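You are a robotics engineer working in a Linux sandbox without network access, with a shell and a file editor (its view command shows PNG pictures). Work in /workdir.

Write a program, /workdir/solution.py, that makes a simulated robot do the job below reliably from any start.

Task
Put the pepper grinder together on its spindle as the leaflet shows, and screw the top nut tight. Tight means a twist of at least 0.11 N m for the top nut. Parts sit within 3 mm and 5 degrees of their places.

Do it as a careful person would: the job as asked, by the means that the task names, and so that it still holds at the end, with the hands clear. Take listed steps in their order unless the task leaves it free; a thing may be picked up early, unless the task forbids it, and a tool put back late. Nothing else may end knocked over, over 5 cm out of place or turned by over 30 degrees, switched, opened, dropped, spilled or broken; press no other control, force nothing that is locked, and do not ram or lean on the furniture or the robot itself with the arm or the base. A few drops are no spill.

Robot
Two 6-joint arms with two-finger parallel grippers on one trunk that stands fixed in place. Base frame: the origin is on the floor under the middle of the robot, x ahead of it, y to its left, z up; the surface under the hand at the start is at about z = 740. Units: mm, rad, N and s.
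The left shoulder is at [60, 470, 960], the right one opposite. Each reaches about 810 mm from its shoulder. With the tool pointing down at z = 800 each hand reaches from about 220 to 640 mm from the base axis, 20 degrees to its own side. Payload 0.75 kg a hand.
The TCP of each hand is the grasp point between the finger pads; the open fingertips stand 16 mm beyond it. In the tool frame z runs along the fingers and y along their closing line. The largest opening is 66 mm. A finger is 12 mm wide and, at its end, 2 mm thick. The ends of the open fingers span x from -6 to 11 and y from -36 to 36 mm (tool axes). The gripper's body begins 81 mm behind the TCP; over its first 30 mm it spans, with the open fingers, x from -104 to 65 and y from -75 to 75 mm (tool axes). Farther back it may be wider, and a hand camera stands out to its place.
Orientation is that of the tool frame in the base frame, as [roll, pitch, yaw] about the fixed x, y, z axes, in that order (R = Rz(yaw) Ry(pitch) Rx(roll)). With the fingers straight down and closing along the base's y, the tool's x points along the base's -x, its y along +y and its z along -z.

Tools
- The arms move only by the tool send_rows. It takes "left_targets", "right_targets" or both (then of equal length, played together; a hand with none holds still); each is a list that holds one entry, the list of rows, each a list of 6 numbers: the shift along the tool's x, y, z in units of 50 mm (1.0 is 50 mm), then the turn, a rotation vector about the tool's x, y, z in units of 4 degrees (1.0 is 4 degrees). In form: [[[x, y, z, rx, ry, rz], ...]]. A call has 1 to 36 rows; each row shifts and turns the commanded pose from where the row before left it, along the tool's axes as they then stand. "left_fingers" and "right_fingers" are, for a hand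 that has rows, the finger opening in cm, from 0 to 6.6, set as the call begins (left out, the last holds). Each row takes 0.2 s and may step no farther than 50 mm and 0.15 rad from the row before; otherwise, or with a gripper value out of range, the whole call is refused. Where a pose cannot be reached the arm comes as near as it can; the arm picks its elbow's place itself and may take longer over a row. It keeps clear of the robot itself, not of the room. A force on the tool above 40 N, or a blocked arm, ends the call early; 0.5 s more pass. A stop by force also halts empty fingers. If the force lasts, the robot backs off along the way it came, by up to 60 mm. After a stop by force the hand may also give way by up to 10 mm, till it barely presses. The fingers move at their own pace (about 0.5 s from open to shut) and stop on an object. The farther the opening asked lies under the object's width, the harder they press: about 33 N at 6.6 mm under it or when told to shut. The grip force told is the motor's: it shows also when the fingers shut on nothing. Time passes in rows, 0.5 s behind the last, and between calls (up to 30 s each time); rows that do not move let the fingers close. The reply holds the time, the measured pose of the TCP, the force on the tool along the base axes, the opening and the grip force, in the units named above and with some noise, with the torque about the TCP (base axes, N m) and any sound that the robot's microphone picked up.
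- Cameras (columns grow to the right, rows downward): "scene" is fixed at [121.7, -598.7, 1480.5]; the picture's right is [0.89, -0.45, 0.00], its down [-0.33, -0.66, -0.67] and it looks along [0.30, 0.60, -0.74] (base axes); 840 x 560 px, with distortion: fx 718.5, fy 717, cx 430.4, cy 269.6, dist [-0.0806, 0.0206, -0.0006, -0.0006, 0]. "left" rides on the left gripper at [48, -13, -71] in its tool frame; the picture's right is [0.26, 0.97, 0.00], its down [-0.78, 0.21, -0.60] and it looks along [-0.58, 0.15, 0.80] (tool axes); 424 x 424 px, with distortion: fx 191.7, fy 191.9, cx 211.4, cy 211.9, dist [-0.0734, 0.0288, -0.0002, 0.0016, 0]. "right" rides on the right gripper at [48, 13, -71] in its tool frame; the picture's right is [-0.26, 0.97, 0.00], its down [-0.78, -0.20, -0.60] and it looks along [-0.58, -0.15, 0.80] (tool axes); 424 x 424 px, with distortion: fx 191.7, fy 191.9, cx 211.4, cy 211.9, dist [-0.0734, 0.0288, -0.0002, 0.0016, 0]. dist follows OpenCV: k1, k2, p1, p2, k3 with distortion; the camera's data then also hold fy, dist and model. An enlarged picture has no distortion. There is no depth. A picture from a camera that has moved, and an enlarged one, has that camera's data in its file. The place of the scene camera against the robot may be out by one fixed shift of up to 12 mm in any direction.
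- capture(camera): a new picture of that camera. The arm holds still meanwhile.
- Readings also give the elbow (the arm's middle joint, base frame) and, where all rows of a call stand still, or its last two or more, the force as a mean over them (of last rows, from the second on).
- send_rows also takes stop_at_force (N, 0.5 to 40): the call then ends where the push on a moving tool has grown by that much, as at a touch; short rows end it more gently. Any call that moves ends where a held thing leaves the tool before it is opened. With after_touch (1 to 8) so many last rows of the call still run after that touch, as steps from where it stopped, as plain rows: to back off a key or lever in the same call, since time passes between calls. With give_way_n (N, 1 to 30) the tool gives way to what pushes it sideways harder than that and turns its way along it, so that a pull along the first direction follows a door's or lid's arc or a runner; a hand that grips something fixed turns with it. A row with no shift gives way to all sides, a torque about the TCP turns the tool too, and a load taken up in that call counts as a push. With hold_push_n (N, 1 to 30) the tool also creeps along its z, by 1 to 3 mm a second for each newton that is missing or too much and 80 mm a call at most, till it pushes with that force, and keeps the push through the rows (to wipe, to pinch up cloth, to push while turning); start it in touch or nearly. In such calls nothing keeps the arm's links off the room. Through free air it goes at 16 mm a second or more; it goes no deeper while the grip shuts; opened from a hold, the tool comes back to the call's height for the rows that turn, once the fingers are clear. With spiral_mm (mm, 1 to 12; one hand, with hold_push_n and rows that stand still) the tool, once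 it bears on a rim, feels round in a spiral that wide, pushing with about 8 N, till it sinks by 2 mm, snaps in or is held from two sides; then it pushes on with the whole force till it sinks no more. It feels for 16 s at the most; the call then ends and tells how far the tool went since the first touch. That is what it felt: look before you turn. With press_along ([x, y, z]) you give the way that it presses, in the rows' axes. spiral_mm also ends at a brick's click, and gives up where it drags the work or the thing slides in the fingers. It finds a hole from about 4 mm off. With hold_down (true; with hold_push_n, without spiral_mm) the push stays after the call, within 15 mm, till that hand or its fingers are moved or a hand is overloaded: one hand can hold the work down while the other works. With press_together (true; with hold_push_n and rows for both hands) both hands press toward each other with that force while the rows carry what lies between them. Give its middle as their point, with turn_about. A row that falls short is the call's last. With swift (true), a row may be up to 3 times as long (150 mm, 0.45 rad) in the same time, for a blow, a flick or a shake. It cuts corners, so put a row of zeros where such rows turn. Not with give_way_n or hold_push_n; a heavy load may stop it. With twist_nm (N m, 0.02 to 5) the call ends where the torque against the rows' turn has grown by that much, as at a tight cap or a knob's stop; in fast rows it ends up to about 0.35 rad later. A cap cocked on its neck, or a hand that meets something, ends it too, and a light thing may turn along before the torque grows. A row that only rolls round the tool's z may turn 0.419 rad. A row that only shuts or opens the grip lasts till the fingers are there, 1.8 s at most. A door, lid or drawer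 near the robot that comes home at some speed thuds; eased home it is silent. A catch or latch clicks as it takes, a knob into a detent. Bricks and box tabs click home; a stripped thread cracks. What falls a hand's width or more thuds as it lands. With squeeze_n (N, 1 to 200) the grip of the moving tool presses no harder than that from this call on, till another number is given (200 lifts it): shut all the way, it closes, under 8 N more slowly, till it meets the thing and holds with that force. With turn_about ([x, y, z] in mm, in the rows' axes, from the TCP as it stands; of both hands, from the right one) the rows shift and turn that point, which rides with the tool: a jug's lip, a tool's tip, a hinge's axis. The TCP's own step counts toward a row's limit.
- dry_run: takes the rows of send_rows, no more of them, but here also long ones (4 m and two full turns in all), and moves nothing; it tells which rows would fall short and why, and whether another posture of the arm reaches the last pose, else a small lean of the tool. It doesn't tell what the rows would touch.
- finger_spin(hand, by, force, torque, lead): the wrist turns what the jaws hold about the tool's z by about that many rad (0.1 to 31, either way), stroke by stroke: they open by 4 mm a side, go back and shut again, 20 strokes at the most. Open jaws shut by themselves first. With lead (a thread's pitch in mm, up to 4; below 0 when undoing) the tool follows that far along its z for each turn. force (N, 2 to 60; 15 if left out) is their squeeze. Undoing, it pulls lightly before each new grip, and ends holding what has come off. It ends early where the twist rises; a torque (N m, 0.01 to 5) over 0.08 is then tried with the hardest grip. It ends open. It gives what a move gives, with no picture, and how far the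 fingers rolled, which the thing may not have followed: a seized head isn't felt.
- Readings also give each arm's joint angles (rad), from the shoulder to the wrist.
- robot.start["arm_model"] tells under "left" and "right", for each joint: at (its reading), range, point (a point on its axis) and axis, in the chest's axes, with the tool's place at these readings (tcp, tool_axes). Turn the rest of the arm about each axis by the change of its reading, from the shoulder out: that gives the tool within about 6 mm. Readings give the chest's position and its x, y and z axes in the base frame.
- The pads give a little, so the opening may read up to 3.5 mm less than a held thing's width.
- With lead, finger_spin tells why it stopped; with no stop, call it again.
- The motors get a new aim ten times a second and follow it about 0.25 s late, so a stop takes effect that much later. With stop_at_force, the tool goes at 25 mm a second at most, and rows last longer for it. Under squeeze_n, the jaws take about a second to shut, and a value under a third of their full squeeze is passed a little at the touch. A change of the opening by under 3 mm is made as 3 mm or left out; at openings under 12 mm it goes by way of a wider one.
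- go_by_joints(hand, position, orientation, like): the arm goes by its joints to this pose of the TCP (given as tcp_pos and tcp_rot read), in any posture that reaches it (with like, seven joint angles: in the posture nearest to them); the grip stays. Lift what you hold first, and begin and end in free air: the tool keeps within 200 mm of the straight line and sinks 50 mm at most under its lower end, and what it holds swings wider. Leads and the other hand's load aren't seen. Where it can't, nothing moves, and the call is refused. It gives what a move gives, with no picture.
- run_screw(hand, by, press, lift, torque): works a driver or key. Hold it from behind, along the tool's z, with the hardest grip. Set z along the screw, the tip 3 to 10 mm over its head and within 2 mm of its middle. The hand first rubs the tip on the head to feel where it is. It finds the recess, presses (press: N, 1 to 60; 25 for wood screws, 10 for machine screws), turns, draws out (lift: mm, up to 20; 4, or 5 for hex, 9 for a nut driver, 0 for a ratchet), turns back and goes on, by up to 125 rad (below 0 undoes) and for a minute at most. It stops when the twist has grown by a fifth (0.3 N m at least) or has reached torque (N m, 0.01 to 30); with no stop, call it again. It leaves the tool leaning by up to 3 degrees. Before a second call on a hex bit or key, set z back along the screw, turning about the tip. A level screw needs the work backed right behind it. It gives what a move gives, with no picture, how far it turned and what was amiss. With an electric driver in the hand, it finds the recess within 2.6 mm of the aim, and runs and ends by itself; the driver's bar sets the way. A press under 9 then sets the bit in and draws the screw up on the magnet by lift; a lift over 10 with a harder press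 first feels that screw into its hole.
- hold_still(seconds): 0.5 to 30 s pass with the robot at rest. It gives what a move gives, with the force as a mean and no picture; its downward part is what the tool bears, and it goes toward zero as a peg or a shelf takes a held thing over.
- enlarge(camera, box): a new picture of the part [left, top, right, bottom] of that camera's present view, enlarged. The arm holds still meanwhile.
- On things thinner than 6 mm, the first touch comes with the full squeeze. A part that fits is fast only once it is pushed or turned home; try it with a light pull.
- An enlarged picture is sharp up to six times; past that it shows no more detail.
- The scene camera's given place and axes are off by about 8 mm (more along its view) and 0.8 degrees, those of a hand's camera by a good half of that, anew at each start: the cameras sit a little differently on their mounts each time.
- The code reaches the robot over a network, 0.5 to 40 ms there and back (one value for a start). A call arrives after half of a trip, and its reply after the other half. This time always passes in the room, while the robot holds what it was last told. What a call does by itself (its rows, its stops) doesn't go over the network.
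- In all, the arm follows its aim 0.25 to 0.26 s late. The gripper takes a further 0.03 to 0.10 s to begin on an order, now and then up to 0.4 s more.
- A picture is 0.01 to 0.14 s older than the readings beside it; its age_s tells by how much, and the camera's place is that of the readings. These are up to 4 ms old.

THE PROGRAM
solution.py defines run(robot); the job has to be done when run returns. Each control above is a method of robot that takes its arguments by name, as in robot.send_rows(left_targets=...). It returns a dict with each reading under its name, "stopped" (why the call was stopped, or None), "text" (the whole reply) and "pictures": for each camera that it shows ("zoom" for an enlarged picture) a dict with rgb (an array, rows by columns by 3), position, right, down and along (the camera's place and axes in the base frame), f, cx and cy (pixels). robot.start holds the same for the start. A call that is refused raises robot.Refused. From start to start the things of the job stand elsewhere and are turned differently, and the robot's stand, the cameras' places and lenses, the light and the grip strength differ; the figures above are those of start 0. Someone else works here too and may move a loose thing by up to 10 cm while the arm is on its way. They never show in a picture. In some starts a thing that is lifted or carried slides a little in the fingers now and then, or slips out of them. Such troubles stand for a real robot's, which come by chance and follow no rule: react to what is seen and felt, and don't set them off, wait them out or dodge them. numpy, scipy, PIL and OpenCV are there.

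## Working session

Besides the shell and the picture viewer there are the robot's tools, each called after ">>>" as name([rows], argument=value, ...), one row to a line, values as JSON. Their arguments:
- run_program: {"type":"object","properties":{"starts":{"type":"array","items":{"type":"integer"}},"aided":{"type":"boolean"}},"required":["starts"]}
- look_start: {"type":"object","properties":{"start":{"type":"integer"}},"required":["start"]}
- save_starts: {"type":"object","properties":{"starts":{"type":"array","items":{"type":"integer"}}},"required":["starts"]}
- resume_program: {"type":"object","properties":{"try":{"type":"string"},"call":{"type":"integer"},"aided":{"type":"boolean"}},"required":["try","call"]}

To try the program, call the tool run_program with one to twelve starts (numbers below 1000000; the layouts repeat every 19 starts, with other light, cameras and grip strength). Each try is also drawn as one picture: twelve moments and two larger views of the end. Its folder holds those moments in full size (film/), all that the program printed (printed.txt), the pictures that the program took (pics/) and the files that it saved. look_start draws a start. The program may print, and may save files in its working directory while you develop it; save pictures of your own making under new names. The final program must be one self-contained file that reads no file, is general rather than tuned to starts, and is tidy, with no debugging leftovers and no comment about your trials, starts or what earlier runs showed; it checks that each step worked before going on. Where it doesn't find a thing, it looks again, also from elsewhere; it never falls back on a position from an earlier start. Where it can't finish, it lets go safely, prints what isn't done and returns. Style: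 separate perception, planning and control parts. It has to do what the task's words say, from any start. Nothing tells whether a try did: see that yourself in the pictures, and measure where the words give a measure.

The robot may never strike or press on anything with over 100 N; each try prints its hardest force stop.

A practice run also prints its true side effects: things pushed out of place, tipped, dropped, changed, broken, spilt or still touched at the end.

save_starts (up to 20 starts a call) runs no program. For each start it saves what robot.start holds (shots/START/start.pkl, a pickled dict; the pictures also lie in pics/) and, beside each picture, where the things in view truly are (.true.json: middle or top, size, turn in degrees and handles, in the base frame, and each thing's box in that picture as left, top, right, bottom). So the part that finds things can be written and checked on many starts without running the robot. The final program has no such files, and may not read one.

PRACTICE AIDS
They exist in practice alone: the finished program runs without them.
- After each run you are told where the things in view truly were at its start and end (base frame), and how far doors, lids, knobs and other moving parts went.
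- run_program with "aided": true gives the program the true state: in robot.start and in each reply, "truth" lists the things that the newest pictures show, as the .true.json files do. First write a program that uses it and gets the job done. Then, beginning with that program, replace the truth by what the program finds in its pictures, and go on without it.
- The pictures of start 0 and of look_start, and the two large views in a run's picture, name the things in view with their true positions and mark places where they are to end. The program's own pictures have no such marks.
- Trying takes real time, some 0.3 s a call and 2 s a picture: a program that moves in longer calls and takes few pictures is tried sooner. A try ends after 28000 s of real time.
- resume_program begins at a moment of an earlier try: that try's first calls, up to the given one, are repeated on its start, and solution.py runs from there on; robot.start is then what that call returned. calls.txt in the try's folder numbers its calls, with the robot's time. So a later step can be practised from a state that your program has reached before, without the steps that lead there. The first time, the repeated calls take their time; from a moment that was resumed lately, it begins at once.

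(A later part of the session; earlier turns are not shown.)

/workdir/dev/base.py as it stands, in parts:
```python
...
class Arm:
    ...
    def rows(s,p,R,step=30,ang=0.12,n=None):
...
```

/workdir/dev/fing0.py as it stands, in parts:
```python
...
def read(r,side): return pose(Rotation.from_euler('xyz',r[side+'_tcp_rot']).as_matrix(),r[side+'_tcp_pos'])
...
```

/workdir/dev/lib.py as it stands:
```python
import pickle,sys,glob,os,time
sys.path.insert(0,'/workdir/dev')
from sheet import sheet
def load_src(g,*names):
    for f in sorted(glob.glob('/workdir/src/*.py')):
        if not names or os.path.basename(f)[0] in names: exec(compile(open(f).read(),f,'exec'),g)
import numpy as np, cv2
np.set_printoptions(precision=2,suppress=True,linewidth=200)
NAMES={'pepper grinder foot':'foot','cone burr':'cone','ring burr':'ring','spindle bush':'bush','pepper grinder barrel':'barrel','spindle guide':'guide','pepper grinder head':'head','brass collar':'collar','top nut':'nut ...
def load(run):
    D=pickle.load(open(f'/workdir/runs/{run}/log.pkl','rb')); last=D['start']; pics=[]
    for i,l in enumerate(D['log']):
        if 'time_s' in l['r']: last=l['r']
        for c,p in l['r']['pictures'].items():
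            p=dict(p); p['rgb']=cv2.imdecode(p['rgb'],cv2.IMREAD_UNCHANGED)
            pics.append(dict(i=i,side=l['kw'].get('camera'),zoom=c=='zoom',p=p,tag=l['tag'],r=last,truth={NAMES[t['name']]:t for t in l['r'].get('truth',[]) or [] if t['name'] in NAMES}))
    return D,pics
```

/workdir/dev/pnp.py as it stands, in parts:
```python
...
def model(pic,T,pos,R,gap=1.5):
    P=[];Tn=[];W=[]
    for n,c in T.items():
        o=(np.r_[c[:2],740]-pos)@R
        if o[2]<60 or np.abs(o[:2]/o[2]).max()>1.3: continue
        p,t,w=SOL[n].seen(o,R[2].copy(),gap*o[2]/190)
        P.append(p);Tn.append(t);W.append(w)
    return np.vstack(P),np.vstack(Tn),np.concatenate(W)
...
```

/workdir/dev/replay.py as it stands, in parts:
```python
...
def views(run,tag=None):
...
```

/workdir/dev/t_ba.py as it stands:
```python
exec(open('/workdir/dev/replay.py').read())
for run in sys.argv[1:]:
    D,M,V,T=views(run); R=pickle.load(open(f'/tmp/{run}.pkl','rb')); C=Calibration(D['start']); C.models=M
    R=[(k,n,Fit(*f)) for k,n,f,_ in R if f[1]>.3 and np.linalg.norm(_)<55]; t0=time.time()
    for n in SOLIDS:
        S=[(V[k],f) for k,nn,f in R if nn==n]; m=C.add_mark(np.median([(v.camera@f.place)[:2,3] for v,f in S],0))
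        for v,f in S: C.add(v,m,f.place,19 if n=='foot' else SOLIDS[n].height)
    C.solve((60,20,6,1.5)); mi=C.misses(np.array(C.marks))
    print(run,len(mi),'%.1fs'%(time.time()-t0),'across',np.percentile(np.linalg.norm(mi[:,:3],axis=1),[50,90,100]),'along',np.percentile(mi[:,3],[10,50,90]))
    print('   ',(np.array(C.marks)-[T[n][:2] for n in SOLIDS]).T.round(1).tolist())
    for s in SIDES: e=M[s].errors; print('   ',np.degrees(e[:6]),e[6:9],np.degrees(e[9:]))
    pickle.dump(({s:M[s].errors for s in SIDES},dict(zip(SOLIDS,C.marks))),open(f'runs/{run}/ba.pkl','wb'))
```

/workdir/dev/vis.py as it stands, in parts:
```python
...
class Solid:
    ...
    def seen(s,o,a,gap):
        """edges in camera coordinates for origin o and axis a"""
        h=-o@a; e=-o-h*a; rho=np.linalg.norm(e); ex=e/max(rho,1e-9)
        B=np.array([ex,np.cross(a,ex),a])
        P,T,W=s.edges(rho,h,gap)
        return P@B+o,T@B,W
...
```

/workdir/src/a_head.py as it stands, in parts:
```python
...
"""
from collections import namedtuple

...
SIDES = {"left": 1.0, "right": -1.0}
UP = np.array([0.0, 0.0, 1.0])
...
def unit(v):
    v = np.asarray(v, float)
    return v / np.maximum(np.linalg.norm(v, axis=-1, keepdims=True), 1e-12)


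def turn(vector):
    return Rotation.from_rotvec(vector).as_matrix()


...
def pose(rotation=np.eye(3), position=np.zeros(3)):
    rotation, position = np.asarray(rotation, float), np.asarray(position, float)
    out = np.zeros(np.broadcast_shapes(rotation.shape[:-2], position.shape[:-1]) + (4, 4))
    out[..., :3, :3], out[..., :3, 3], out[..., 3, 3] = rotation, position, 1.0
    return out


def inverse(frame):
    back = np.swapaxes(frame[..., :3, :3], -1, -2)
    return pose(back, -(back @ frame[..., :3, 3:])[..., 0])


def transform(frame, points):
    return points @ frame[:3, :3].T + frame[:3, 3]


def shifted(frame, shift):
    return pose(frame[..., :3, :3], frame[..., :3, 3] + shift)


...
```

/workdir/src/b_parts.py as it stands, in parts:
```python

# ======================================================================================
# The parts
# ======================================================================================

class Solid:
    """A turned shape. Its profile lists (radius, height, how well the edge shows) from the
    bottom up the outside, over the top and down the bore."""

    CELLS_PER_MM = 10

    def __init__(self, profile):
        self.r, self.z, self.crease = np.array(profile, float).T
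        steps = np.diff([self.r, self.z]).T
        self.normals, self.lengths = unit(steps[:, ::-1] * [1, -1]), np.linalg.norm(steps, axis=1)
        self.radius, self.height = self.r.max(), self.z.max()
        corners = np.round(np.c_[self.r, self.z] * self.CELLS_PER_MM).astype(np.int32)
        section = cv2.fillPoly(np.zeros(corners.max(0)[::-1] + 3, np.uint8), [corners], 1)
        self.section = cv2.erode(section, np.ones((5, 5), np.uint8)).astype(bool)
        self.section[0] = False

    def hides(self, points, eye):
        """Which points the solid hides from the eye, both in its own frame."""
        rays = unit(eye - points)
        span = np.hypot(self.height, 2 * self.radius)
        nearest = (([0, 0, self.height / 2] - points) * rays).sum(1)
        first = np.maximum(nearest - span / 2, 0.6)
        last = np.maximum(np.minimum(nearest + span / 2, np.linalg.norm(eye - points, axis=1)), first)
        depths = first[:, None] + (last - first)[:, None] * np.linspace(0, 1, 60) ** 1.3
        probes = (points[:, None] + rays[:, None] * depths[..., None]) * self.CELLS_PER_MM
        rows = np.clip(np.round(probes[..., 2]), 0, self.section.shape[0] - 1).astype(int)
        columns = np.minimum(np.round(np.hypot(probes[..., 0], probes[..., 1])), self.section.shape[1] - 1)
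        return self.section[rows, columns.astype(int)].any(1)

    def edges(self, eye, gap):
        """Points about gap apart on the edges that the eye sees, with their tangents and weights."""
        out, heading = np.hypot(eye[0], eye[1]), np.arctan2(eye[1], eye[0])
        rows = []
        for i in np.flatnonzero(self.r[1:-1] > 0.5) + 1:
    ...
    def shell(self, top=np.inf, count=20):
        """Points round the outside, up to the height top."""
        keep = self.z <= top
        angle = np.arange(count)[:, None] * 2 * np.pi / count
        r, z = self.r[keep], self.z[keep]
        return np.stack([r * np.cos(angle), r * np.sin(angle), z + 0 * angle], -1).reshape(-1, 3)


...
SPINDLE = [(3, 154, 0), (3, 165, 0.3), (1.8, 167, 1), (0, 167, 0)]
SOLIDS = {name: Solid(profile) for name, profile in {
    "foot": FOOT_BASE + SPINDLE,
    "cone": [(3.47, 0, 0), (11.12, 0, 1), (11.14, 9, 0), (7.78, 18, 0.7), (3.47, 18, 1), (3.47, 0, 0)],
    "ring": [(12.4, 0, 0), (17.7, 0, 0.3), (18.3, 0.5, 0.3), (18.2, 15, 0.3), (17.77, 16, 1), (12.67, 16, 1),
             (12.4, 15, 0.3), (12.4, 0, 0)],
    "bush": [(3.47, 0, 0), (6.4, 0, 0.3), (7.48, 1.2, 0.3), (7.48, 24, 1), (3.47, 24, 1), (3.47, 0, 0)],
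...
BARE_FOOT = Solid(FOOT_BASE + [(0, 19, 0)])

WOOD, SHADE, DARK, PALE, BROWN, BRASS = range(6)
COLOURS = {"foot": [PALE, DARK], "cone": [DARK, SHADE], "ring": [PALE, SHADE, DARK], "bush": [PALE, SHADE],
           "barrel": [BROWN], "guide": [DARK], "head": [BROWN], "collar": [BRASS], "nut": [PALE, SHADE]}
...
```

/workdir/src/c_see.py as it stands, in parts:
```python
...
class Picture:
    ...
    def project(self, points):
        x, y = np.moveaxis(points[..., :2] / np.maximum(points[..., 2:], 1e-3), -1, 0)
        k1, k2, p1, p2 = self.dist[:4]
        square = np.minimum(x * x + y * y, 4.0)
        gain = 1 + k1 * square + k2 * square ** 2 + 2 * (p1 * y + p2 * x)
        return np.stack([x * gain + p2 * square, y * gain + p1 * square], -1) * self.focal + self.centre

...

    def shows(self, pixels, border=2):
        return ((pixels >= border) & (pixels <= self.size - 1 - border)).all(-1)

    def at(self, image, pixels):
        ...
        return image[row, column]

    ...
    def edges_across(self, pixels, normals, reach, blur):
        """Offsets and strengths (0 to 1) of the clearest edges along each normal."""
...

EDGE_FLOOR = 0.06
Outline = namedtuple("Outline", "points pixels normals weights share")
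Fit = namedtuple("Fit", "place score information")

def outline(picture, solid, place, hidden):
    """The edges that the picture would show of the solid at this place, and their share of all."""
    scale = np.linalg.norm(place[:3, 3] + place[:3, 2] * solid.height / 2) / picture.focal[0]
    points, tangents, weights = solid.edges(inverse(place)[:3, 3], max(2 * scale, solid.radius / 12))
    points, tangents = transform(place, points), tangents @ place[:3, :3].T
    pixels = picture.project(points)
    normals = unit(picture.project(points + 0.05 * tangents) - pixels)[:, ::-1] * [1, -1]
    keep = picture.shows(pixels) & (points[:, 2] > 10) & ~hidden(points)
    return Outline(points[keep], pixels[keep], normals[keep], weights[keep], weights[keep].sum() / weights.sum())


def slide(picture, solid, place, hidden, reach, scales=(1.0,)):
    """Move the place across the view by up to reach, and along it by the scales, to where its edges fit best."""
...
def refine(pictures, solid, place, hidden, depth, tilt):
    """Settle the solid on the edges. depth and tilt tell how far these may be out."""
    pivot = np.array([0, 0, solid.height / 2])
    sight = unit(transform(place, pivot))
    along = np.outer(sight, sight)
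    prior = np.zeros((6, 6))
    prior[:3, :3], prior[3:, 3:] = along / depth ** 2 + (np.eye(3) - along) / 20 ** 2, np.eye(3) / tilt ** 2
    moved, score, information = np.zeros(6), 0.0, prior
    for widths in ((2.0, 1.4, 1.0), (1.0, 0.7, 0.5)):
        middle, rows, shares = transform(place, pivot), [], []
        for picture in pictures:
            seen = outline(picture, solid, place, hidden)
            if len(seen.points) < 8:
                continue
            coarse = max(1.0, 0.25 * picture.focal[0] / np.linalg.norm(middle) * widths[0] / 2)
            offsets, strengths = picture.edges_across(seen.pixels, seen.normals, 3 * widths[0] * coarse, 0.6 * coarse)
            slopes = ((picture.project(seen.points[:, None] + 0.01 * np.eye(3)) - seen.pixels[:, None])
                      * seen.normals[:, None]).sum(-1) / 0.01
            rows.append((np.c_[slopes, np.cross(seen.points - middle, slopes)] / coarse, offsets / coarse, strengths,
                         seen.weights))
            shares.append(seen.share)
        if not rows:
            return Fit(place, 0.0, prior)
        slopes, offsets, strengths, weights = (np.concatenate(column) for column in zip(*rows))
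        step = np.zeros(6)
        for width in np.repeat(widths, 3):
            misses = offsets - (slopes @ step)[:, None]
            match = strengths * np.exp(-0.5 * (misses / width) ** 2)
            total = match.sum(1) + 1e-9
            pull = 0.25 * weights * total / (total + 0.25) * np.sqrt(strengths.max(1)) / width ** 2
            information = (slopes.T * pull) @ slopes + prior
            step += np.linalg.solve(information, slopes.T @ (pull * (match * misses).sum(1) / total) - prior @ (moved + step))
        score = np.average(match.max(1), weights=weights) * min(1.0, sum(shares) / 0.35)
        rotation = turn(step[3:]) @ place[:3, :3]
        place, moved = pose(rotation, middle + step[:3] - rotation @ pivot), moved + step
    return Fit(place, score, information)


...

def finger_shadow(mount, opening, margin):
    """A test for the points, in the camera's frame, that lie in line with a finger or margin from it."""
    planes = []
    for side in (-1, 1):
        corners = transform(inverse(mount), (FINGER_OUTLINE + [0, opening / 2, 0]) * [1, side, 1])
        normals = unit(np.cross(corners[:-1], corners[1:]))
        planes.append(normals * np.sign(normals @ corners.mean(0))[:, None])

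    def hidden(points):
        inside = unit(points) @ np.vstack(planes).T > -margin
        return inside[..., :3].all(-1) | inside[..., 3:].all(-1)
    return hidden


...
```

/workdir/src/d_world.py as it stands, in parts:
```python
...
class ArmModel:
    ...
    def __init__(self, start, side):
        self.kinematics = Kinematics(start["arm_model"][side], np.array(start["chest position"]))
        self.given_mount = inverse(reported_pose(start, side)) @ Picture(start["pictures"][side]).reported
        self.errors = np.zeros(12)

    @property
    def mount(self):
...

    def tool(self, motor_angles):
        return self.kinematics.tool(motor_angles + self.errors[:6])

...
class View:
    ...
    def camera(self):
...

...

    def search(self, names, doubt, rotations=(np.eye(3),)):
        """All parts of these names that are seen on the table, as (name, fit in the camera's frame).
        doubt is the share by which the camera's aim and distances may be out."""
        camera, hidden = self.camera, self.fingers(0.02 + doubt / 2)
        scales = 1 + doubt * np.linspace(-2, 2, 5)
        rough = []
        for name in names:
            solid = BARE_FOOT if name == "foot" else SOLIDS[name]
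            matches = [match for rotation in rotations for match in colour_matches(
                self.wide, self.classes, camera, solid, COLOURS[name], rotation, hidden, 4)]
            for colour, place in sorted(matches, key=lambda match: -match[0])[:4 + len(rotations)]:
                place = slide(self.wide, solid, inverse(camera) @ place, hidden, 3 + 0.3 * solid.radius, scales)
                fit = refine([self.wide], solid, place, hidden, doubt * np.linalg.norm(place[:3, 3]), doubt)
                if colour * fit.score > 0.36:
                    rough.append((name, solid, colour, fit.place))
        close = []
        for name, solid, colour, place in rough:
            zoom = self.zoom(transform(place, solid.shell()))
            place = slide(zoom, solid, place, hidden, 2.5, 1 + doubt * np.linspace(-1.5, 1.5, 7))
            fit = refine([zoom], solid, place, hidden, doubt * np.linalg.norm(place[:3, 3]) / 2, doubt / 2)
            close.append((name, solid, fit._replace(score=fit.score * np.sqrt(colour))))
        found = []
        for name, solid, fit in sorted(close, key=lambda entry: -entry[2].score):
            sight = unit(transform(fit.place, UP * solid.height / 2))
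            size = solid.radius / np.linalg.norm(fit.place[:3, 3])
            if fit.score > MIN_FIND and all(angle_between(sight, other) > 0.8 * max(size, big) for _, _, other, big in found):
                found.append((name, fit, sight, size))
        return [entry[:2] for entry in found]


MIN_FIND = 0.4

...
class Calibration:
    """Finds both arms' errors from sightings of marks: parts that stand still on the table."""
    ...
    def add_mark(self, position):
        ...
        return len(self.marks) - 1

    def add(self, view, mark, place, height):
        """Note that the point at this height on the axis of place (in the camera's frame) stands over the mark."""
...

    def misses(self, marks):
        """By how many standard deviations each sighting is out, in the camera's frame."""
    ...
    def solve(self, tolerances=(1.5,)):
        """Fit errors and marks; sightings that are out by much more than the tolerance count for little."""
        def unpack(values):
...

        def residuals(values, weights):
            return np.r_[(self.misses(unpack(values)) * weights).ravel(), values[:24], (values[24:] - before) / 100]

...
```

View /workdir/view/a.png

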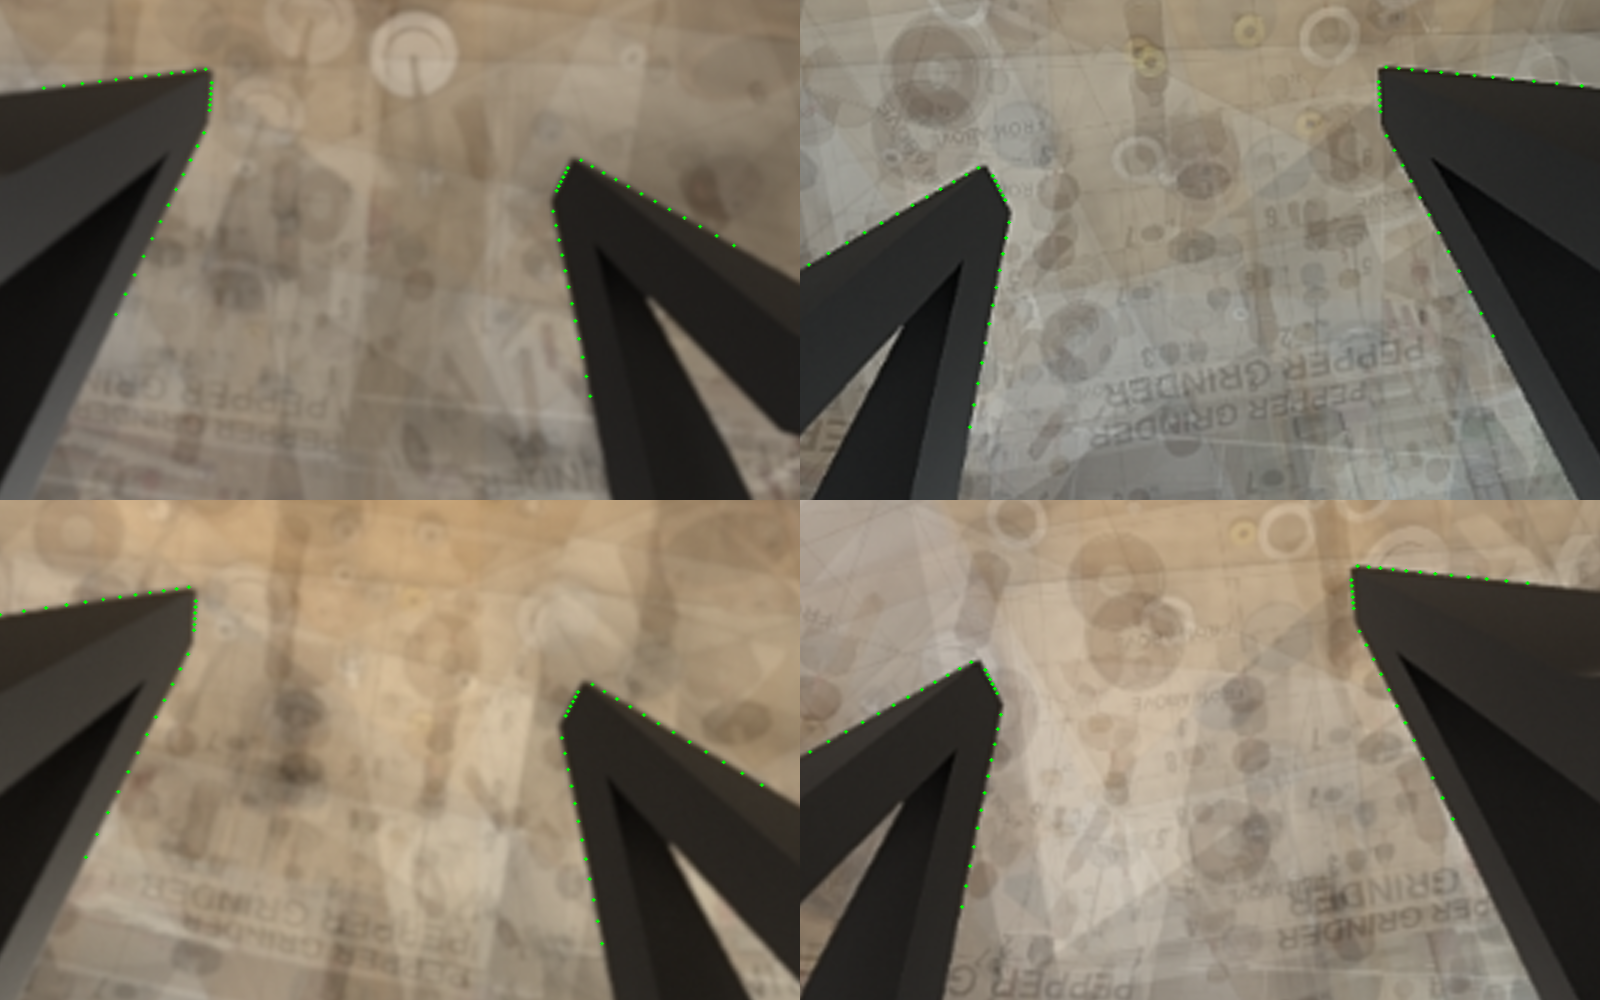

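```bash
cd /workdir; python3 - <<'E'
s=open('src/c_see.py').read()
i=s.index('def finger_shadow')
s=s[:i]+'''# ======================================================================================
# Perception: the fingers in the picture
# ======================================================================================

FINGER_OUTLINE = np.array([(20.0, 28.3, -44.6), (7.2, 1.2, 18.8), (-3.0, 0.8, 17.7), (-29.2, 7.8, -56.4)])


def finger_corners(mount, opening):
    """The corners of both fingers' outlines in the camera's frame."""
    return np.array([transform(inverse(mount), (FINGER_OUTLINE + [0, opening / 2, 0]) * [1, side, 1]) for side in (-1, 1)])


def finger_shadow(mount, opening, margin):
    """A test for the points, in the camera's frame, that lie in line with a finger or within margin of it."""
    corners = finger_corners(mount, opening)
    normals = unit(np.cross(corners[:, :-1], corners[:, 1:]))
    normals *= np.sign(normals @ corners.mean(1)[..., None])
    return lambda points: (unit(points) @ normals.transpose(0, 2, 1) > -margin).all(-1).any(0)


def find_tcp(pictures, mount, opening):
    """Where the fingers' outlines put the TCP in the camera's frame. The changing background averages out."""
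    picture = copy.copy(pictures[0])
    picture.rgb = np.mean([each.rgb for each in pictures], 0)
    corners = finger_corners(mount, opening)
    spans = np.array([(0.5, 0.97), (0.25, 0.75), (0.03, 0.5)])
    shares = np.linspace(*spans.T, 10)[:, None, :, None]
    points = (corners[:, :-1] + shares * np.diff(corners, axis=1)).reshape(-1, 3)
    tangents = np.tile(unit(np.diff(corners, axis=1)).reshape(-1, 3), (10, 1))
    shift = np.zeros(3)
    for width in (5, 4, 3, 2, 1.5, 1, 0.7, 0.7):
        pixels, normals, slopes = picture.follow(points + shift, tangents)
        offsets, strengths = picture.edges_across(pixels, normals, 3 * width, 0.6)
        match = strengths ** 4 * np.exp(-0.5 * (offsets / width) ** 2)
        shift += np.linalg.solve((slopes.T * match.sum(1)) @ slopes + 0.1 * np.eye(3), slopes.T @ (match * offsets).sum(1))
    return inverse(mount)[:3, 3] + shift
'''
s=s.replace('''    def shows(self, pixels''','''    def follow(self, points, tangents):
        """For points on edges: their pixels, the edges' normals, and how far each mm moves them along these."""
        pixels = self.project(points)
        normals = unit(self.project(points + 0.05 * tangents) - pixels)[:, ::-1] * [1, -1]
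        slopes = (self.project(points[:, None] + 0.01 * np.eye(3)) - pixels[:, None]) @ normals[..., None] / 0.01
        return pixels, normals, slopes[..., 0]

    def shows(self, pixels''')
s=s.replace('''    points, tangents = transform(place, points), tangents @ place[:3, :3].T
    pixels = picture.project(points)
    normals = unit(picture.project(points + 0.05 * tangents) - pixels)[:, ::-1] * [1, -1]
''','''    points = transform(place, points)
    pixels, normals, slopes = picture.follow(points, tangents @ place[:3, :3].T)
''').replace('"points pixels normals weights share"','"points pixels normals slopes weights share"').replace('''    return Outline(points[keep], pixels[keep], normals[keep], weights[keep], weights[keep].sum() / weights.sum())''','''    return Outline(*(column[keep] for column in (points, pixels, normals, slopes, weights)), np.average(keep, weights=weights))''')
s=s.replace('''            slopes = ((picture.project(seen.points[:, None] + 0.01 * np.eye(3)) - seen.pixels[:, None])
                      * seen.normals[:, None]).sum(-1) / 0.01
            rows.append((np.c_[slopes, np.cross(seen.points - middle, slopes)] / coarse, offsets / coarse, strengths,
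                         seen.weights))
''','''            slopes = np.c_[seen.slopes, np.cross(seen.points - middle, seen.slopes)]
            rows.append((slopes / coarse, offsets / coarse, strengths, seen.weights))
''')
open('src/c_see.py','w').write(s)
s=open('src/a_head.py').read().replace('from collections','import copy\nfrom collections'); open('src/a_head.py','w').write(s)
s=open('src/d_world.py').read()
s=s.replace('''        self.errors = np.zeros(12)
''','''        self.errors = np.zeros(12)
        self.seen_tcp = None
''').replace('''    def tool(self, motor_angles):''','''    def tcp_miss(self):
        return np.zeros(3) if self.seen_tcp is None else transform(self.mount, self.seen_tcp)

    def tool(self, motor_angles):''').replace('''            return np.r_[(self.misses(unpack(values)) * weights).ravel(), values[:24], (values[24:] - before) / 100]''','''            sightings = self.misses(unpack(values)) * weights
            fingers = [model.tcp_miss() / 0.2 for model in self.models.values()]
            return np.r_[sightings.ravel(), np.ravel(fingers), values[:24], (values[24:] - before) / 100]''')
open('src/d_world.py','w').write(s)
s=open('src/b_parts.py').read().replace('"cone": [DARK, SHADE]','"cone": [DARK, SHADE, PALE]'); open('src/b_parts.py','w').write(s)
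s=open('dev/t_ba.py').read()
s=s.replace("    print(run,len","""    m0=np.percentile(np.linalg.norm(mi[:,:3],axis=1),[50,90])
    for s in SIDES: M[s].seen_tcp=find_tcp([v.wide for v in V if v.side==s],M[s].mount,66); print('   ',M[s].tcp_miss(),end='')
    C.solve((1.5,)); mi=C.misses(np.array(C.marks)); print([M[s].tcp_miss() for s in SIDES])
    print(run,m0,len""")
open('dev/t_ba.py','w').write(s)
E
python3 dev/t_ba.py 011_start1{0,1,2,4,6,7}
```

```text
    [-0.45  0.16  1.01]    [0.76 0.29 1.56][array([-0.1 ,  0.02,  0.12]), array([0.06, 0.03, 0.12])]
011_start10 [0.43 0.91] 83 0.7s across [0.52 1.01 1.6 ] along [-0.14  0.07  0.22]
    [[0.4, 2.4, 4.8, 1.5, -1.0, 5.1, 3.4, 4.1, 2.8], [3.2, 3.7, 3.0, 4.4, 4.1, 3.8, 4.6, 3.3, 2.9]]
    [ 1.11  0.07 -0.11 -0.99  1.56  0.98] [ 1.66 -1.83 -6.25] [-0.56 -0.27  0.02]
    [ 0.98  0.39 -0.49 -1.39 -1.67  0.32] [-2.5  -0.99 -0.04] [-0.37 -0.12  0.  ]
    [ 1.08  0.14 -1.79]    [ 0.45 -0.75  1.08][array([ 0.15, -0.03, -0.2 ]), array([ 0.03, -0.04,  0.06])]
011_start11 [0.52 1.29] 86 0.7s across [0.71 1.61 8.21] along [-0.17  0.04  0.94]
    [[-0.0, 0.8, -2.2, 0.6, 1.5, 0.0, 1.5, 0.7, 0.4], [-4.7, -4.4, -3.3, -5.5, -6.0, -5.0, -6.8, -5.9, -4.7]]
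    [ 0.51  0.13 -0.16 -2.91 -1.21 -0.09] [ 0.21 -0.8   1.38] [-0.02  0.17  0.  ]
    [-0.96 -0.08 -0.09  1.06  1.9   1.35] [ 0.25  2.28 -4.6 ] [-0.17 -0.14  0.  ]
    [-0.13 -0.5  -1.76]    [-1.78 -0.77 -1.24][array([ 0.01, -0.02, -0.08]), array([-0.1 , -0.04, -0.04])]
011_start12 [0.58 1.54] 55 0.6s across [0.75 1.92 3.11] along [-0.17  0.07  0.42]
    [[-3.8, -8.6, -4.6, -5.1, -1.6, -8.4, -4.8, -6.4, -6.7], [-4.1, -4.3, -4.4, -4.1, -2.9, -6.1, -5.7, -5.4, -4.2]]
    [-0.49  0.1   0.02 -0.65 -0.63 -5.77] [ 2.03 -5.82 -7.63] [-0.11  0.02 -0.03]
    [ 0.27  0.21  0.53 -2.96  1.47  3.18] [3.18 3.83 2.06] [-0.   -0.26  0.02]
    [-0.53 -0.52 -0.83]    [ 0.64 -0.35  1.15][array([-0.04, -0.03, -0.06]), array([0.02, 0.  , 0.07])]
011_start14 [0.36 0.82] 60 0.7s across [0.44 0.97 1.86] along [-0.07  0.03  0.22]
    [[-3.0, -1.8, -3.8, -1.2, -0.3, -4.1, -1.9, -4.9, -2.4], [-2.5, -3.4, -1.1, -1.3, -2.9, -1.9, -1.5, -1.7, -0.7]]
    [-1.03  0.29  0.02  1.65 -0.86 -1.12] [ 3.66 -3.47 -0.27] [0.12 0.1  0.  ]
    [-0.89 -0.    0.07  1.    1.72 -1.4 ] [-0.17  3.48 -5.98] [ 0.03  0.11 -0.03]
    [ 0.59  0.25 -2.15]    [-1.66 -0.04  0.6 ][array([ 0.15, -0.01, -0.24]), array([-0.15, -0.02,  0.08])]
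011_start16 [0.6  1.05] 84 1.0s across [0.77 1.61 2.49] along [-0.13  0.04  0.22]
    [[-1.6, 2.7, 1.1, 0.0, -0.9, 4.1, 1.9, 3.2, 3.0], [2.3, 3.6, 5.4, 3.7, 3.6, 4.0, 2.6, 4.9, 2.5]]
    [ 1.37 -0.4   1.04 -1.63 -0.52 -0.48] [ 4.22 -2.84  1.3 ] [-0.17  0.07  0.  ]
    [ 0.54  0.12 -0.42  0.34 -1.12 -1.29] [-1.69 -4.78 -0.6 ] [0.05 0.03 0.01]
    [ 0.73 -1.15  0.19]    [-0.39  0.44  0.77][array([ 0.09, -0.13,  0.  ]), array([-0.07,  0.04,  0.06])]
011_start17 [0.36 1.01] 68 0.6s across [0.41 1.27 2.61] along [-0.09  0.04  0.31]
    [[-0.3, 0.8, 2.2, -1.8, -1.7, 0.8, -2.2, -0.3, 2.9], [2.6, 2.8, 4.4, 3.1, 3.8, 4.9, 2.5, 4.4, 4.7]]
    [-0.    0.15  0.03  1.91  0.75 -0.63] [-1.72  6.5   1.75] [ 0.03 -0.01 -0.04]
    [ 0.47  0.04 -0.08  0.4  -1.73 -1.49] [-0.82  2.64  5.04] [-0.32 -0.59 -0.03]
```

```bash
cd /workdir; cat > dev/t_ext.py <<'E'
exec(open('/workdir/dev/replay.py').read())
EX=dict(base=[0,1,2],btilt=[3,4],lens=[5,6],hand=[7],elbow=[8],wristoff=[9,10],sag=[11,12],wsag=[13,14],scale=[15,16,17,18])
SP=np.r_[3,3,3,.005,.005,2,2,2,2,1.5,1.5,.02,.02,.02,.02,.005,.005,.005,.005]
def fk(K,q,e,x):
    q=q+e[:6]; sl=q[:,1]+q[:,2]; q=q.copy()
    T0=K.tool(q); out=np.c_[np.cos(q[:,0]),np.sin(q[:,0]),0*sl]
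    r=((T0[:,:3,3]-K.shoulder)*out).sum(1)/500
    q[:,1]+=x[11]*r; q[:,2]+=x[12]*(r-K.upper*np.cos(q[:,1])/500)
    fa=np.c_[out[:,:2]*np.cos(sl)[:,None],-np.sin(sl)]; tq=np.cross(T0[:,:3,2],-UP)
    q[:,3]+=x[13]*(tq*fa).sum(1); q[:,4]+=x[14]*(tq*unit(np.cross(fa,T0[:,:3,2]))).sum(1)
    q[:,[0,3,4,5]]*=1+x[15:19]
    k=copy.copy(K); k.upper+=x[5]; k.fore+=x[6]; k.hand+=x[7]
    T=k.tool(q); lev=np.c_[-np.sin(q[:,0]),np.cos(q[:,0]),0*sl]
    T=shifted(T,lev*x[8]+out*x[9]+np.cross(lev,fa)*x[10]); R=turn([x[3],x[4],0])
    return pose(R,K.shoulder-R@K.shoulder+x[:3])@T
Ds=[]
for run in ['011_start1%d'%i for i in (0,1,2,4,6,7)]:
    D,M,V,T=views(run); R=pickle.load(open(f'/tmp/{run}.pkl','rb')); C=Calibration(D['start']); C.models=M
    R=[(k,n,Fit(*f)) for k,n,f,_ in R if f[1]>.55 and np.linalg.norm(_)<55 and n!='nut']; N=[n for n in SOLIDS if n!='nut']
    for n in N:
        S=[(V[k],f) for k,nn,f in R if nn==n]; m=C.add_mark(T[n])
        for v,f in S: C.add(v,m,f.place,19 if n=='foot' else SOLIDS[n].height)
    C.solve((60,20,6,1.5))
    for s in SIDES: M[s].seen_tcp=find_tcp([v.wide for v in V if v.side==s],M[s].mount,66)
    C.solve(); Ds.append((C,M,np.array([T[n][:2] for n in N])))
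for keys in [[]]+[[k] for k in EX]+[['base','btilt'],['base','lens','hand'],['lens','hand'],['base','lens','hand','sag','wsag'],list(EX)]:
    idx=sum((EX[k] for k in keys),[]); n=len(idx); res=[]; er=[]; X=[]
    for C,M,T in Ds:
        v0=np.r_[np.ravel([m.errors/m.SPREAD for m in M.values()]),np.zeros(2*n),np.ravel(C.marks)]
        def f(v,full=True):
            for i,m in enumerate(M.values()):
                m.errors=v[12*i:12*i+12]*m.SPREAD; x=np.zeros(len(SP)); x[idx]=v[24+n*i:24+n*i+n]*SP[idx]
                m.tool=lambda q,m=m,x=x:fk(m.kinematics,q,m.errors,x)
            mi=C.misses(v[24+2*n:].reshape(-1,2))*[3,3,3,1]
            return np.r_[mi.ravel(),np.ravel([m.tcp_miss()/.15 for m in M.values()]),v[:24+2*n]] if full else mi
        R=least_squares(f,v0,loss='soft_l1',max_nfev=12,x_scale='jac'); res.append(np.median(np.linalg.norm(f(R.x,False)[:,:3],axis=1))/3); er.append(np.std(R.x[24+2*n:].reshape(-1,2)-T,0).mean()); X.append((R.x[24:24+2*n].reshape(2,n)*SP[idx])); f(v0)
    print(keys,np.array(res),np.array(er),np.vstack(X).mean(0) if n<4 else '',np.vstack(X).std(0) if n<4 else '')
print(np.round(np.vstack(X).mean(0)/SP,1),np.round(np.vstack(X).std(0)/SP,1))
E
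OMP_NUM_THREADS=1 python3 dev/t_ext.py
```

```text
[] [0.5  0.54 0.74 0.37 0.54 0.29] [1.32 1.18 1.7  1.14 1.42 1.11] [] []
['base'] [0.41 0.41 0.41 0.36 0.46 0.29] [1.25 0.98 1.54 1.08 1.29 1.14] [-0.    0.    0.89] [0.28 1.13 2.68]
['btilt'] [0.44 0.51 0.42 0.21 0.34 0.2 ] [1.3  1.16 1.3  1.31 1.13 1.14] [-0. -0.] [0.01 0.01]
['lens'] [0.32 0.42 0.45 0.34 0.43 0.24] [1.22 1.04 1.69 1.13 1.71 0.95] [-0.47 -0.21] [1.84 0.81]
['hand'] [0.43 0.52 0.65 0.36 0.54 0.27] [1.31 1.21 1.65 1.18 1.38 1.12] [-0.19] [1.35]
['elbow'] [0.47 0.48 0.5  0.27 0.51 0.29] [1.36 1.06 1.5  1.07 1.6  1.12] [-0.73] [2.26]
['wristoff'] [0.42 0.45 0.44 0.34 0.39 0.25] [1.24 1.07 1.77 1.11 1.65 0.99] [-0.51 -0.3 ] [1.99 1.61]
['sag'] [0.36 0.48 0.61 0.34 0.44 0.25] [1.29 1.06 1.72 1.18 1.59 0.96] [ 0. -0.] [0.   0.01]
['wsag'] [0.33 0.43 0.59 0.33 0.5  0.3 ] [1.35 1.19 1.67 1.18 1.41 1.02] [-0. -0.] [0.01 0.  ]
['scale'] [0.33 0.46 0.43 0.36 0.45 0.31] [1.37 1.15 1.53 1.27 1.31 0.8 ]  
['base', 'btilt'] [0.38 0.33 0.28 0.19 0.32 0.21] [1.21 1.11 1.18 1.18 1.03 1.15]  
['base', 'lens', 'hand'] [0.29 0.37 0.3  0.32 0.42 0.25] [1.18 1.06 1.59 1.1  1.51 0.82]  
['lens', 'hand'] [0.37 0.38 0.34 0.33 0.46 0.28] [1.26 1.16 1.82 1.22 1.65 0.83] [-0.53 -0.38  0.14] [1.8  0.86 1.3 ]
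['base', 'lens', 'hand', 'sag', 'wsag'] [0.24 0.32 0.26 0.28 0.38 0.22] [1.25 1.05 1.59 1.12 1.48 0.83]  
['base', 'btilt', 'lens', 'hand', 'elbow', 'wristoff', 'sag', 'wsag', 'scale'] [0.18 0.29 0.14 0.13 0.21 0.18] [1.3  1.05 1.07 1.27 0.78 0.76]  
[ 0.  -0.   0.   0.  -0.4 -0.5 -0.2 -0.   0.   0.5  0.4  0.1  0.1  0.  -0.2  0.1  0.4  0.   0.1] [0.1 0.3 0.6 0.5 1.3 0.4 0.5 0.4 0.5 0.5 0.4 0.2 0.3 0.2 0.3 0.6 0.8 0.4 0.2]
```

```bash
cd /workdir; python3 - <<'E'
s=open('src/b_parts.py').read()
i=s.index('WOOD, SHADE')
s=s[:i]+'''SPINDLE_END = Solid([(0, 140, 0), (3, 140, 0)] + SPINDLE)
SPINDLE_TOP = SOLIDS["foot"].height
TABLE_Z = 740.0
LEAFLET_TOP = 1010.0

WOOD, SHADE, DARK, PALE, BROWN, BRASS = range(6)

# seat: height of the part's bottom over the table when it is fitted. grip: height on the part at which
# it is held. pad: how far beyond the TCP that point lies. lean: the hand's best tilt for it, in degrees.
Part = namedtuple("Part", "title colours seat grip pad lean")
PARTS = {
    "foot": Part("foot", [PALE, DARK], 0, 125, 0, 20),
    "cone": Part("cone burr", [DARK, SHADE, PALE], 19, 7, 14.5, 30),
    "ring": Part("ring burr", [PALE, SHADE, DARK], 19, 9, 13, 35),
    "bush": Part("spindle bush", [PALE, SHADE], 37, 14, 10, 30),
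    "barrel": Part("barrel", [BROWN], 14, 82, 3, 20),
    "guide": Part("spindle guide", [DARK], 102, 11.5, 14, 20),
    "head": Part("head", [BROWN], 117, 13, 10, 20),
    "collar": Part("brass collar", [BRASS], 149, 5.5, 15.5, 20),
    "nut": Part("top nut", [PALE, SHADE], 157, 8, 13, 0),
}
'''
open('src/b_parts.py','w').write(s)
s=open('src/d_world.py').read()
s=s.replace('COLOURS[name]','PARTS[name].colours')
s=s.replace('''    def search(self, names''','''    def locate(self, solid, place, reach, others=(), depth=2.0, tilt=0.004):
        """Fit a solid that lies within reach of this place. others are the (solid, place) that may hide it."""
        hidden = self.hidden_by(others)
        place = inverse(self.camera) @ place
        if reach > 3:
            place = slide(self.wide, solid, place, hidden, reach)
        seen = outline(self.wide, solid, place, hidden).points
        if len(seen) < 8:
            return Fit(self.camera @ place, 0.0)
        zoom = self.zoom(seen)
        scales = 1 + np.linspace(-1, 1, 5) * depth / np.linalg.norm(seen.mean(0))
        fit = refine([zoom], solid, slide(zoom, solid, place, hidden, 2.5, scales), hidden, depth, tilt)
        return Fit(self.camera @ fit.place, fit.score)

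    def hidden_by(self, others):
        """A test for the points of the camera's frame that the fingers or these (solid, place) hide."""
        fingers = self.fingers()
        frames = [(solid, inverse(place) @ self.camera) for solid, place in others]
        return lambda points: np.any([fingers(points)] + [solid.hides(transform(frame, points), frame[:3, 3])
                                                          for solid, frame in frames], 0)

    def search(self, names''')
s=s.replace('''        """All parts of these names that are seen on the table, as (name, fit in the camera's frame).
''','''        """All parts of these names that are seen on the table, as (name, fit in the camera's frame).
''')
s+='''

class World:
    """What is known of the table: the parts' places, what is on the spindle and where the leaflets begin."""

    def __init__(self, start):
        self.calibration = Calibration(start)
        self.places, self.marks, self.stack = {}, {}, []
        self.area, self.wall = None, None

    def bodies(self, *leave_out):
        """(solid, place) of all that stands on the table."""
        loose = [(SOLIDS[name], place) for name, place in self.places.items() if name not in leave_out]
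        fitted = [(SOLIDS[name], self.seat(name)) for name in self.stack if name not in leave_out]
        return loose + fitted

    def seat(self, name):
        return shifted(self.places["foot"], PARTS[name].seat * UP)

    def survey(self, looks):
        """Calibrate both arms and place the parts, from (view, what was found in it) of many looks."""
        finds = [(view, name, fit) for view, found in looks for name, fit in found]
        self.choose(finds, 45.0)
        self.calibration.solve((60, 20, 6, 1.5))
        for side, model in self.calibration.models.items():
            own = [view for view, _ in looks if view.side == side]
            model.seen_tcp = find_tcp([view.wide for view in own], model.mount, own[0].opening)
        self.calibration.solve()
        self.choose(finds, 5.0)
        self.calibration.solve()
        self.places = {name: standing(self.calibration.marks[mark]) for name, mark in self.marks.items()}
        corners = np.vstack([transform(place, solid.shell()) for solid, place in self.bodies()])[:, :2]
        self.area = np.array([corners.min(0), corners.max(0)])
        self.wall = self.find_wall([view for view, _ in looks])

    def choose(self, finds, radius):
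        """Give each name the spot on which most finds of it agree within radius."""
        calibration = self.calibration
        calibration.marks, calibration.sightings, self.marks = [], [], {}
        names, scores = np.array([name for _, name, _ in finds]), np.array([fit.score for _, _, fit in finds])
        spots = np.array([on_table(view.camera, transform(fit.place, mark_height(name) * UP), mark_height(name))
                          for view, name, fit in finds])
        near = np.linalg.norm(spots[:, None] - spots, axis=-1) < radius
        agree = near & (names[:, None] == names)
        taken = np.zeros(len(finds), bool)
        for best in np.argsort(-(agree @ scores)):
            name = str(names[best])
            if name not in self.marks and not taken[best] and (agree[best].sum() > 1 or scores[best] > SURE):
                self.marks[name] = calibration.add_mark(spots[agree[best]].mean(0))
                taken |= np.linalg.norm(spots - spots[best], axis=1) < 12
                for view, _, fit in (finds[i] for i in np.flatnonzero(agree[best])):
                    calibration.add(view, self.marks[name], fit.place, mark_height(name))

    def find_wall(self, views):
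        """The x at which the bare wood ends behind the parts."""
        (_, right), (far, left) = self.area
        xs = far + np.arange(0, 250, 3.0)
        points = np.stack(np.broadcast_arrays(xs[:, None], np.arange(right, left, 10.0), TABLE_Z), -1)
        wood, seen = np.zeros((2,) + points.shape[:2])
        for view in views:
            local = transform(inverse(view.camera), points.reshape(-1, 3))
            pixels = view.wide.project(local)
            shown = view.wide.shows(pixels) & (unit(local)[:, 2] > 0.6) & ~view.fingers(0.05)(local)
            seen += shown.reshape(seen.shape)
            wood += (shown & (view.wide.at(view.classes, pixels) <= SHADE)).reshape(seen.shape)
        ended = (wood < 0.4 * seen).mean(1) > 0.3
        return xs[ended.argmax()] - 3 if ended.any() else xs[-1]

    def note(self, view, name, place):
        """Take in a close look at a part on the table."""
        self.places[name] = place
        if place[2, 2] > 0.99:
            if name not in self.marks or np.linalg.norm(self.calibration.marks[self.marks[name]] - place[:2, 3]) > 3:
                self.marks[name] = self.calibration.add_mark(place[:2, 3])

    def gone(self, view):
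        """The parts at whose places the view shows bare wood."""
        names = []
        for name, place in self.places.items():
            solid = BARE_FOOT if name == "foot" else SOLIDS[name]
            middle = UP * solid.height / 2
            points = transform(inverse(view.camera) @ place, middle + 0.7 * (solid.shell(count=8) - middle))
            pixels = view.wide.project(points)
            shown = view.wide.shows(pixels) & (unit(points)[:, 2] > 0.6) & ~view.fingers(0.05)(points)
            if shown.all() and (view.wide.at(view.classes, pixels) == WOOD).mean() > 0.8:
                names.append(name)
        return names


SURE = 0.6


def mark_height(name):
    return (BARE_FOOT if name == "foot" else SOLIDS[name]).height


def standing(spot):
    return pose(position=[spot[0], spot[1], TABLE_Z])


def on_table(camera, point, height):
    """x and y at which the ray to a point of the camera's frame is at this height over the table."""
    ray = camera[:3, :3] @ point
    return (camera[:3, 3] + ray * (TABLE_Z + height - camera[2, 3]) / ray[2])[:2]
'''
s=s.replace('MIN_FIND = 0.4','MIN_FIND = 0.35')
open('src/d_world.py','w').write(s)
s=open('src/c_see.py').read()
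s=s.replace('"place score information"','"place score"').replace('Fit(place, 0.0, prior)','Fit(place, 0.0)').replace('Fit(place, score, information)','Fit(place, score)').replace('moved, score, information = np.zeros(6), 0.0, prior','moved, score = np.zeros(6), 0.0')
s=s.replace('EDGE_FLOOR = 0.06','EDGE_FLOOR = 0.04')
open('src/c_see.py','w').write(s)
E
cat > dev/t_survey.py <<'E'
exec(open('/workdir/dev/replay.py').read())
for run in sys.argv[1:]:
    t0=time.time(); D,M,V,T=views(run,'survey'); W=World(D['start']); W.calibration.models=M
    looks=[(v,v.search(SOLIDS,.06)) for v in V]; W.survey(looks)
    mi=W.calibration.misses(np.array(W.calibration.marks)); cnt=np.bincount([s.mark for s in W.calibration.sightings])
    wall=min(t['centre'][0] for t in D['start']['truth'] if t['name']=='leaflet' and t['yaw']<0)-96
    print(run,'%.0fs'%(time.time()-t0),len(mi),np.percentile(np.linalg.norm(mi[:,:3],axis=1),[50,90,100]),'wall %.0f'%(W.wall-wall),{n:(int(cnt[W.marks[n]]),int(np.linalg.norm(W.places[n][:2,3]-T[n][:2]))) if n in W.places else None for n in SOLIDS})
    pickle.dump(({s:M[s].errors for s in SIDES},{n:p[:2,3] for n,p in W.places.items()}),open(f'runs/{run}/ba.pkl','wb'))
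E
export OMP_NUM_THREADS=1; (python3 dev/t_survey.py 011_start1{0,1,2} 010_start{0,1,2,3,4} > /tmp/a.txt &  python3 dev/t_survey.py 011_start1{4,6,7} 010_start{5,6,7,8,9}; wait; cat /tmp/a.txt)
```

```text
011_start14 12s 64 [0.5  1.13 1.86] wall -9 {'foot': (12, 3), 'cone': (3, 3), 'ring': (6, 3), 'bush': (6, 1), 'barrel': (6, 2), 'guide': (13, 4), 'head': (6, 2), 'collar': (7, 5), 'nut': (5, 2)}
011_start16 12s 85 [0.75 1.68 2.45] wall -2 {'foot': (7, 2), 'cone': (10, 4), 'ring': (14, 5), 'bush': (11, 3), 'barrel': (10, 3), 'guide': (9, 5), 'head': (6, 3), 'collar': (12, 5), 'nut': (6, 3)}
011_start17 13s 70 [0.39 1.32 2.52] wall 0 {'foot': (6, 2), 'cone': (5, 2), 'ring': (10, 4), 'bush': (6, 3), 'barrel': (8, 3), 'guide': (14, 4), 'head': (5, 3), 'collar': (7, 4), 'nut': (9, 5)}
010_start5 9s 71 [0.58 1.75 4.35] wall 3 {'foot': (12, 3), 'cone': (5, 4), 'ring': (8, 4), 'bush': (7, 4), 'barrel': (8, 4), 'guide': (11, 3), 'head': (8, 5), 'collar': (9, 4), 'nut': (3, 317)}
010_start6 10s 90 [0.49 1.66 7.  ] wall 0 {'foot': (11, 2), 'cone': (11, 4), 'ring': (11, 2), 'bush': (10, 3), 'barrel': (12, 4), 'guide': (7, 2), 'head': (7, 5), 'collar': (11, 2), 'nut': (10, 4)}
010_start7 10s 71 [0.7  1.79 5.38] wall 3 {'foot': (14, 5), 'cone': (8, 8), 'ring': (7, 7), 'bush': (6, 4), 'barrel': (9, 6), 'guide': (10, 5), 'head': (6, 9), 'collar': (6, 8), 'nut': (5, 6)}
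010_start8 9s 91 [1.07 2.09 5.89] wall -1 {'foot': (13, 3), 'cone': (6, 3), 'ring': (9, 3), 'bush': (7, 4), 'barrel': (13, 4), 'guide': (11, 3), 'head': (11, 4), 'collar': (10, 2), 'nut': (11, 2)}
010_start9 9s 95 [1.04 2.33 4.84] wall -6 {'foot': (12, 2), 'cone': (11, 2), 'ring': (11, 1), 'bush': (13, 2), 'barrel': (11, 2), 'guide': (10, 2), 'head': (9, 2), 'collar': (9, 3), 'nut': (9, 2)}
011_start10 12s 87 [0.53 1.08 1.49] wall -10 {'foot': (10, 3), 'cone': (14, 4), 'ring': (7, 5), 'bush': (13, 4), 'barrel': (5, 4), 'guide': (10, 6), 'head': (13, 5), 'collar': (10, 5), 'nut': (5, 4)}
011_start11 12s 86 [0.61 1.43 3.4 ] wall -3 {'foot': (12, 4), 'cone': (8, 4), 'ring': (7, 4), 'bush': (11, 5), 'barrel': (7, 6), 'guide': (13, 5), 'head': (7, 7), 'collar': (9, 6), 'nut': (12, 4)}
011_start12 10s 55 [0.71 1.83 3.11] wall -12 {'foot': (6, 5), 'cone': (5, 9), 'ring': (5, 6), 'bush': (6, 6), 'barrel': (5, 3), 'guide': (8, 10), 'head': (10, 7), 'collar': (8, 8), 'nut': (2, 7)}
010_start0 8s 83 [0.52 1.4  7.43] wall 0 {'foot': (7, 1), 'cone': (6, 2), 'ring': (10, 2), 'bush': (10, 2), 'barrel': (5, 0), 'guide': (8, 2), 'head': (11, 1), 'collar': (14, 2), 'nut': (12, 2)}
010_start1 10s 73 [0.66 2.02 5.88] wall 4 {'foot': (12, 5), 'cone': (9, 5), 'ring': (7, 5), 'bush': (6, 5), 'barrel': (9, 6), 'guide': (6, 5), 'head': (7, 5), 'collar': (10, 5), 'nut': (7, 5)}
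010_start2 9s 79 [0.77 1.64 3.25] wall -2 {'foot': (7, 6), 'cone': (9, 7), 'ring': (9, 7), 'bush': (9, 7), 'barrel': (4, 9), 'guide': (10, 6), 'head': (7, 9), 'collar': (14, 8), 'nut': (10, 9)}
010_start3 8s 80 [1.03 2.24 8.83] wall 5 {'foot': (13, 3), 'cone': (4, 3), 'ring': (9, 4), 'bush': (5, 5), 'barrel': (5, 4), 'guide': (7, 4), 'head': (15, 4), 'collar': (16, 4), 'nut': (6, 4)}Traceback (most recent call last):
  File "/workdir/dev/t_survey.py", line 6, in <module>
    wall=min(t['centre'][0] for t in D['start']['truth'] if t['name']=='leaflet' and t['yaw']<0)-96
         ~~~^^^^^^^^^^^^^^^^^^^^^^^^^^^^^^^^^^^^^^^^^^^^^^^^^^^^^^^^^^^^^^^^^^^^^^^^^^^^^^^^^^^^
ValueError: min() iterable argument is empty
```

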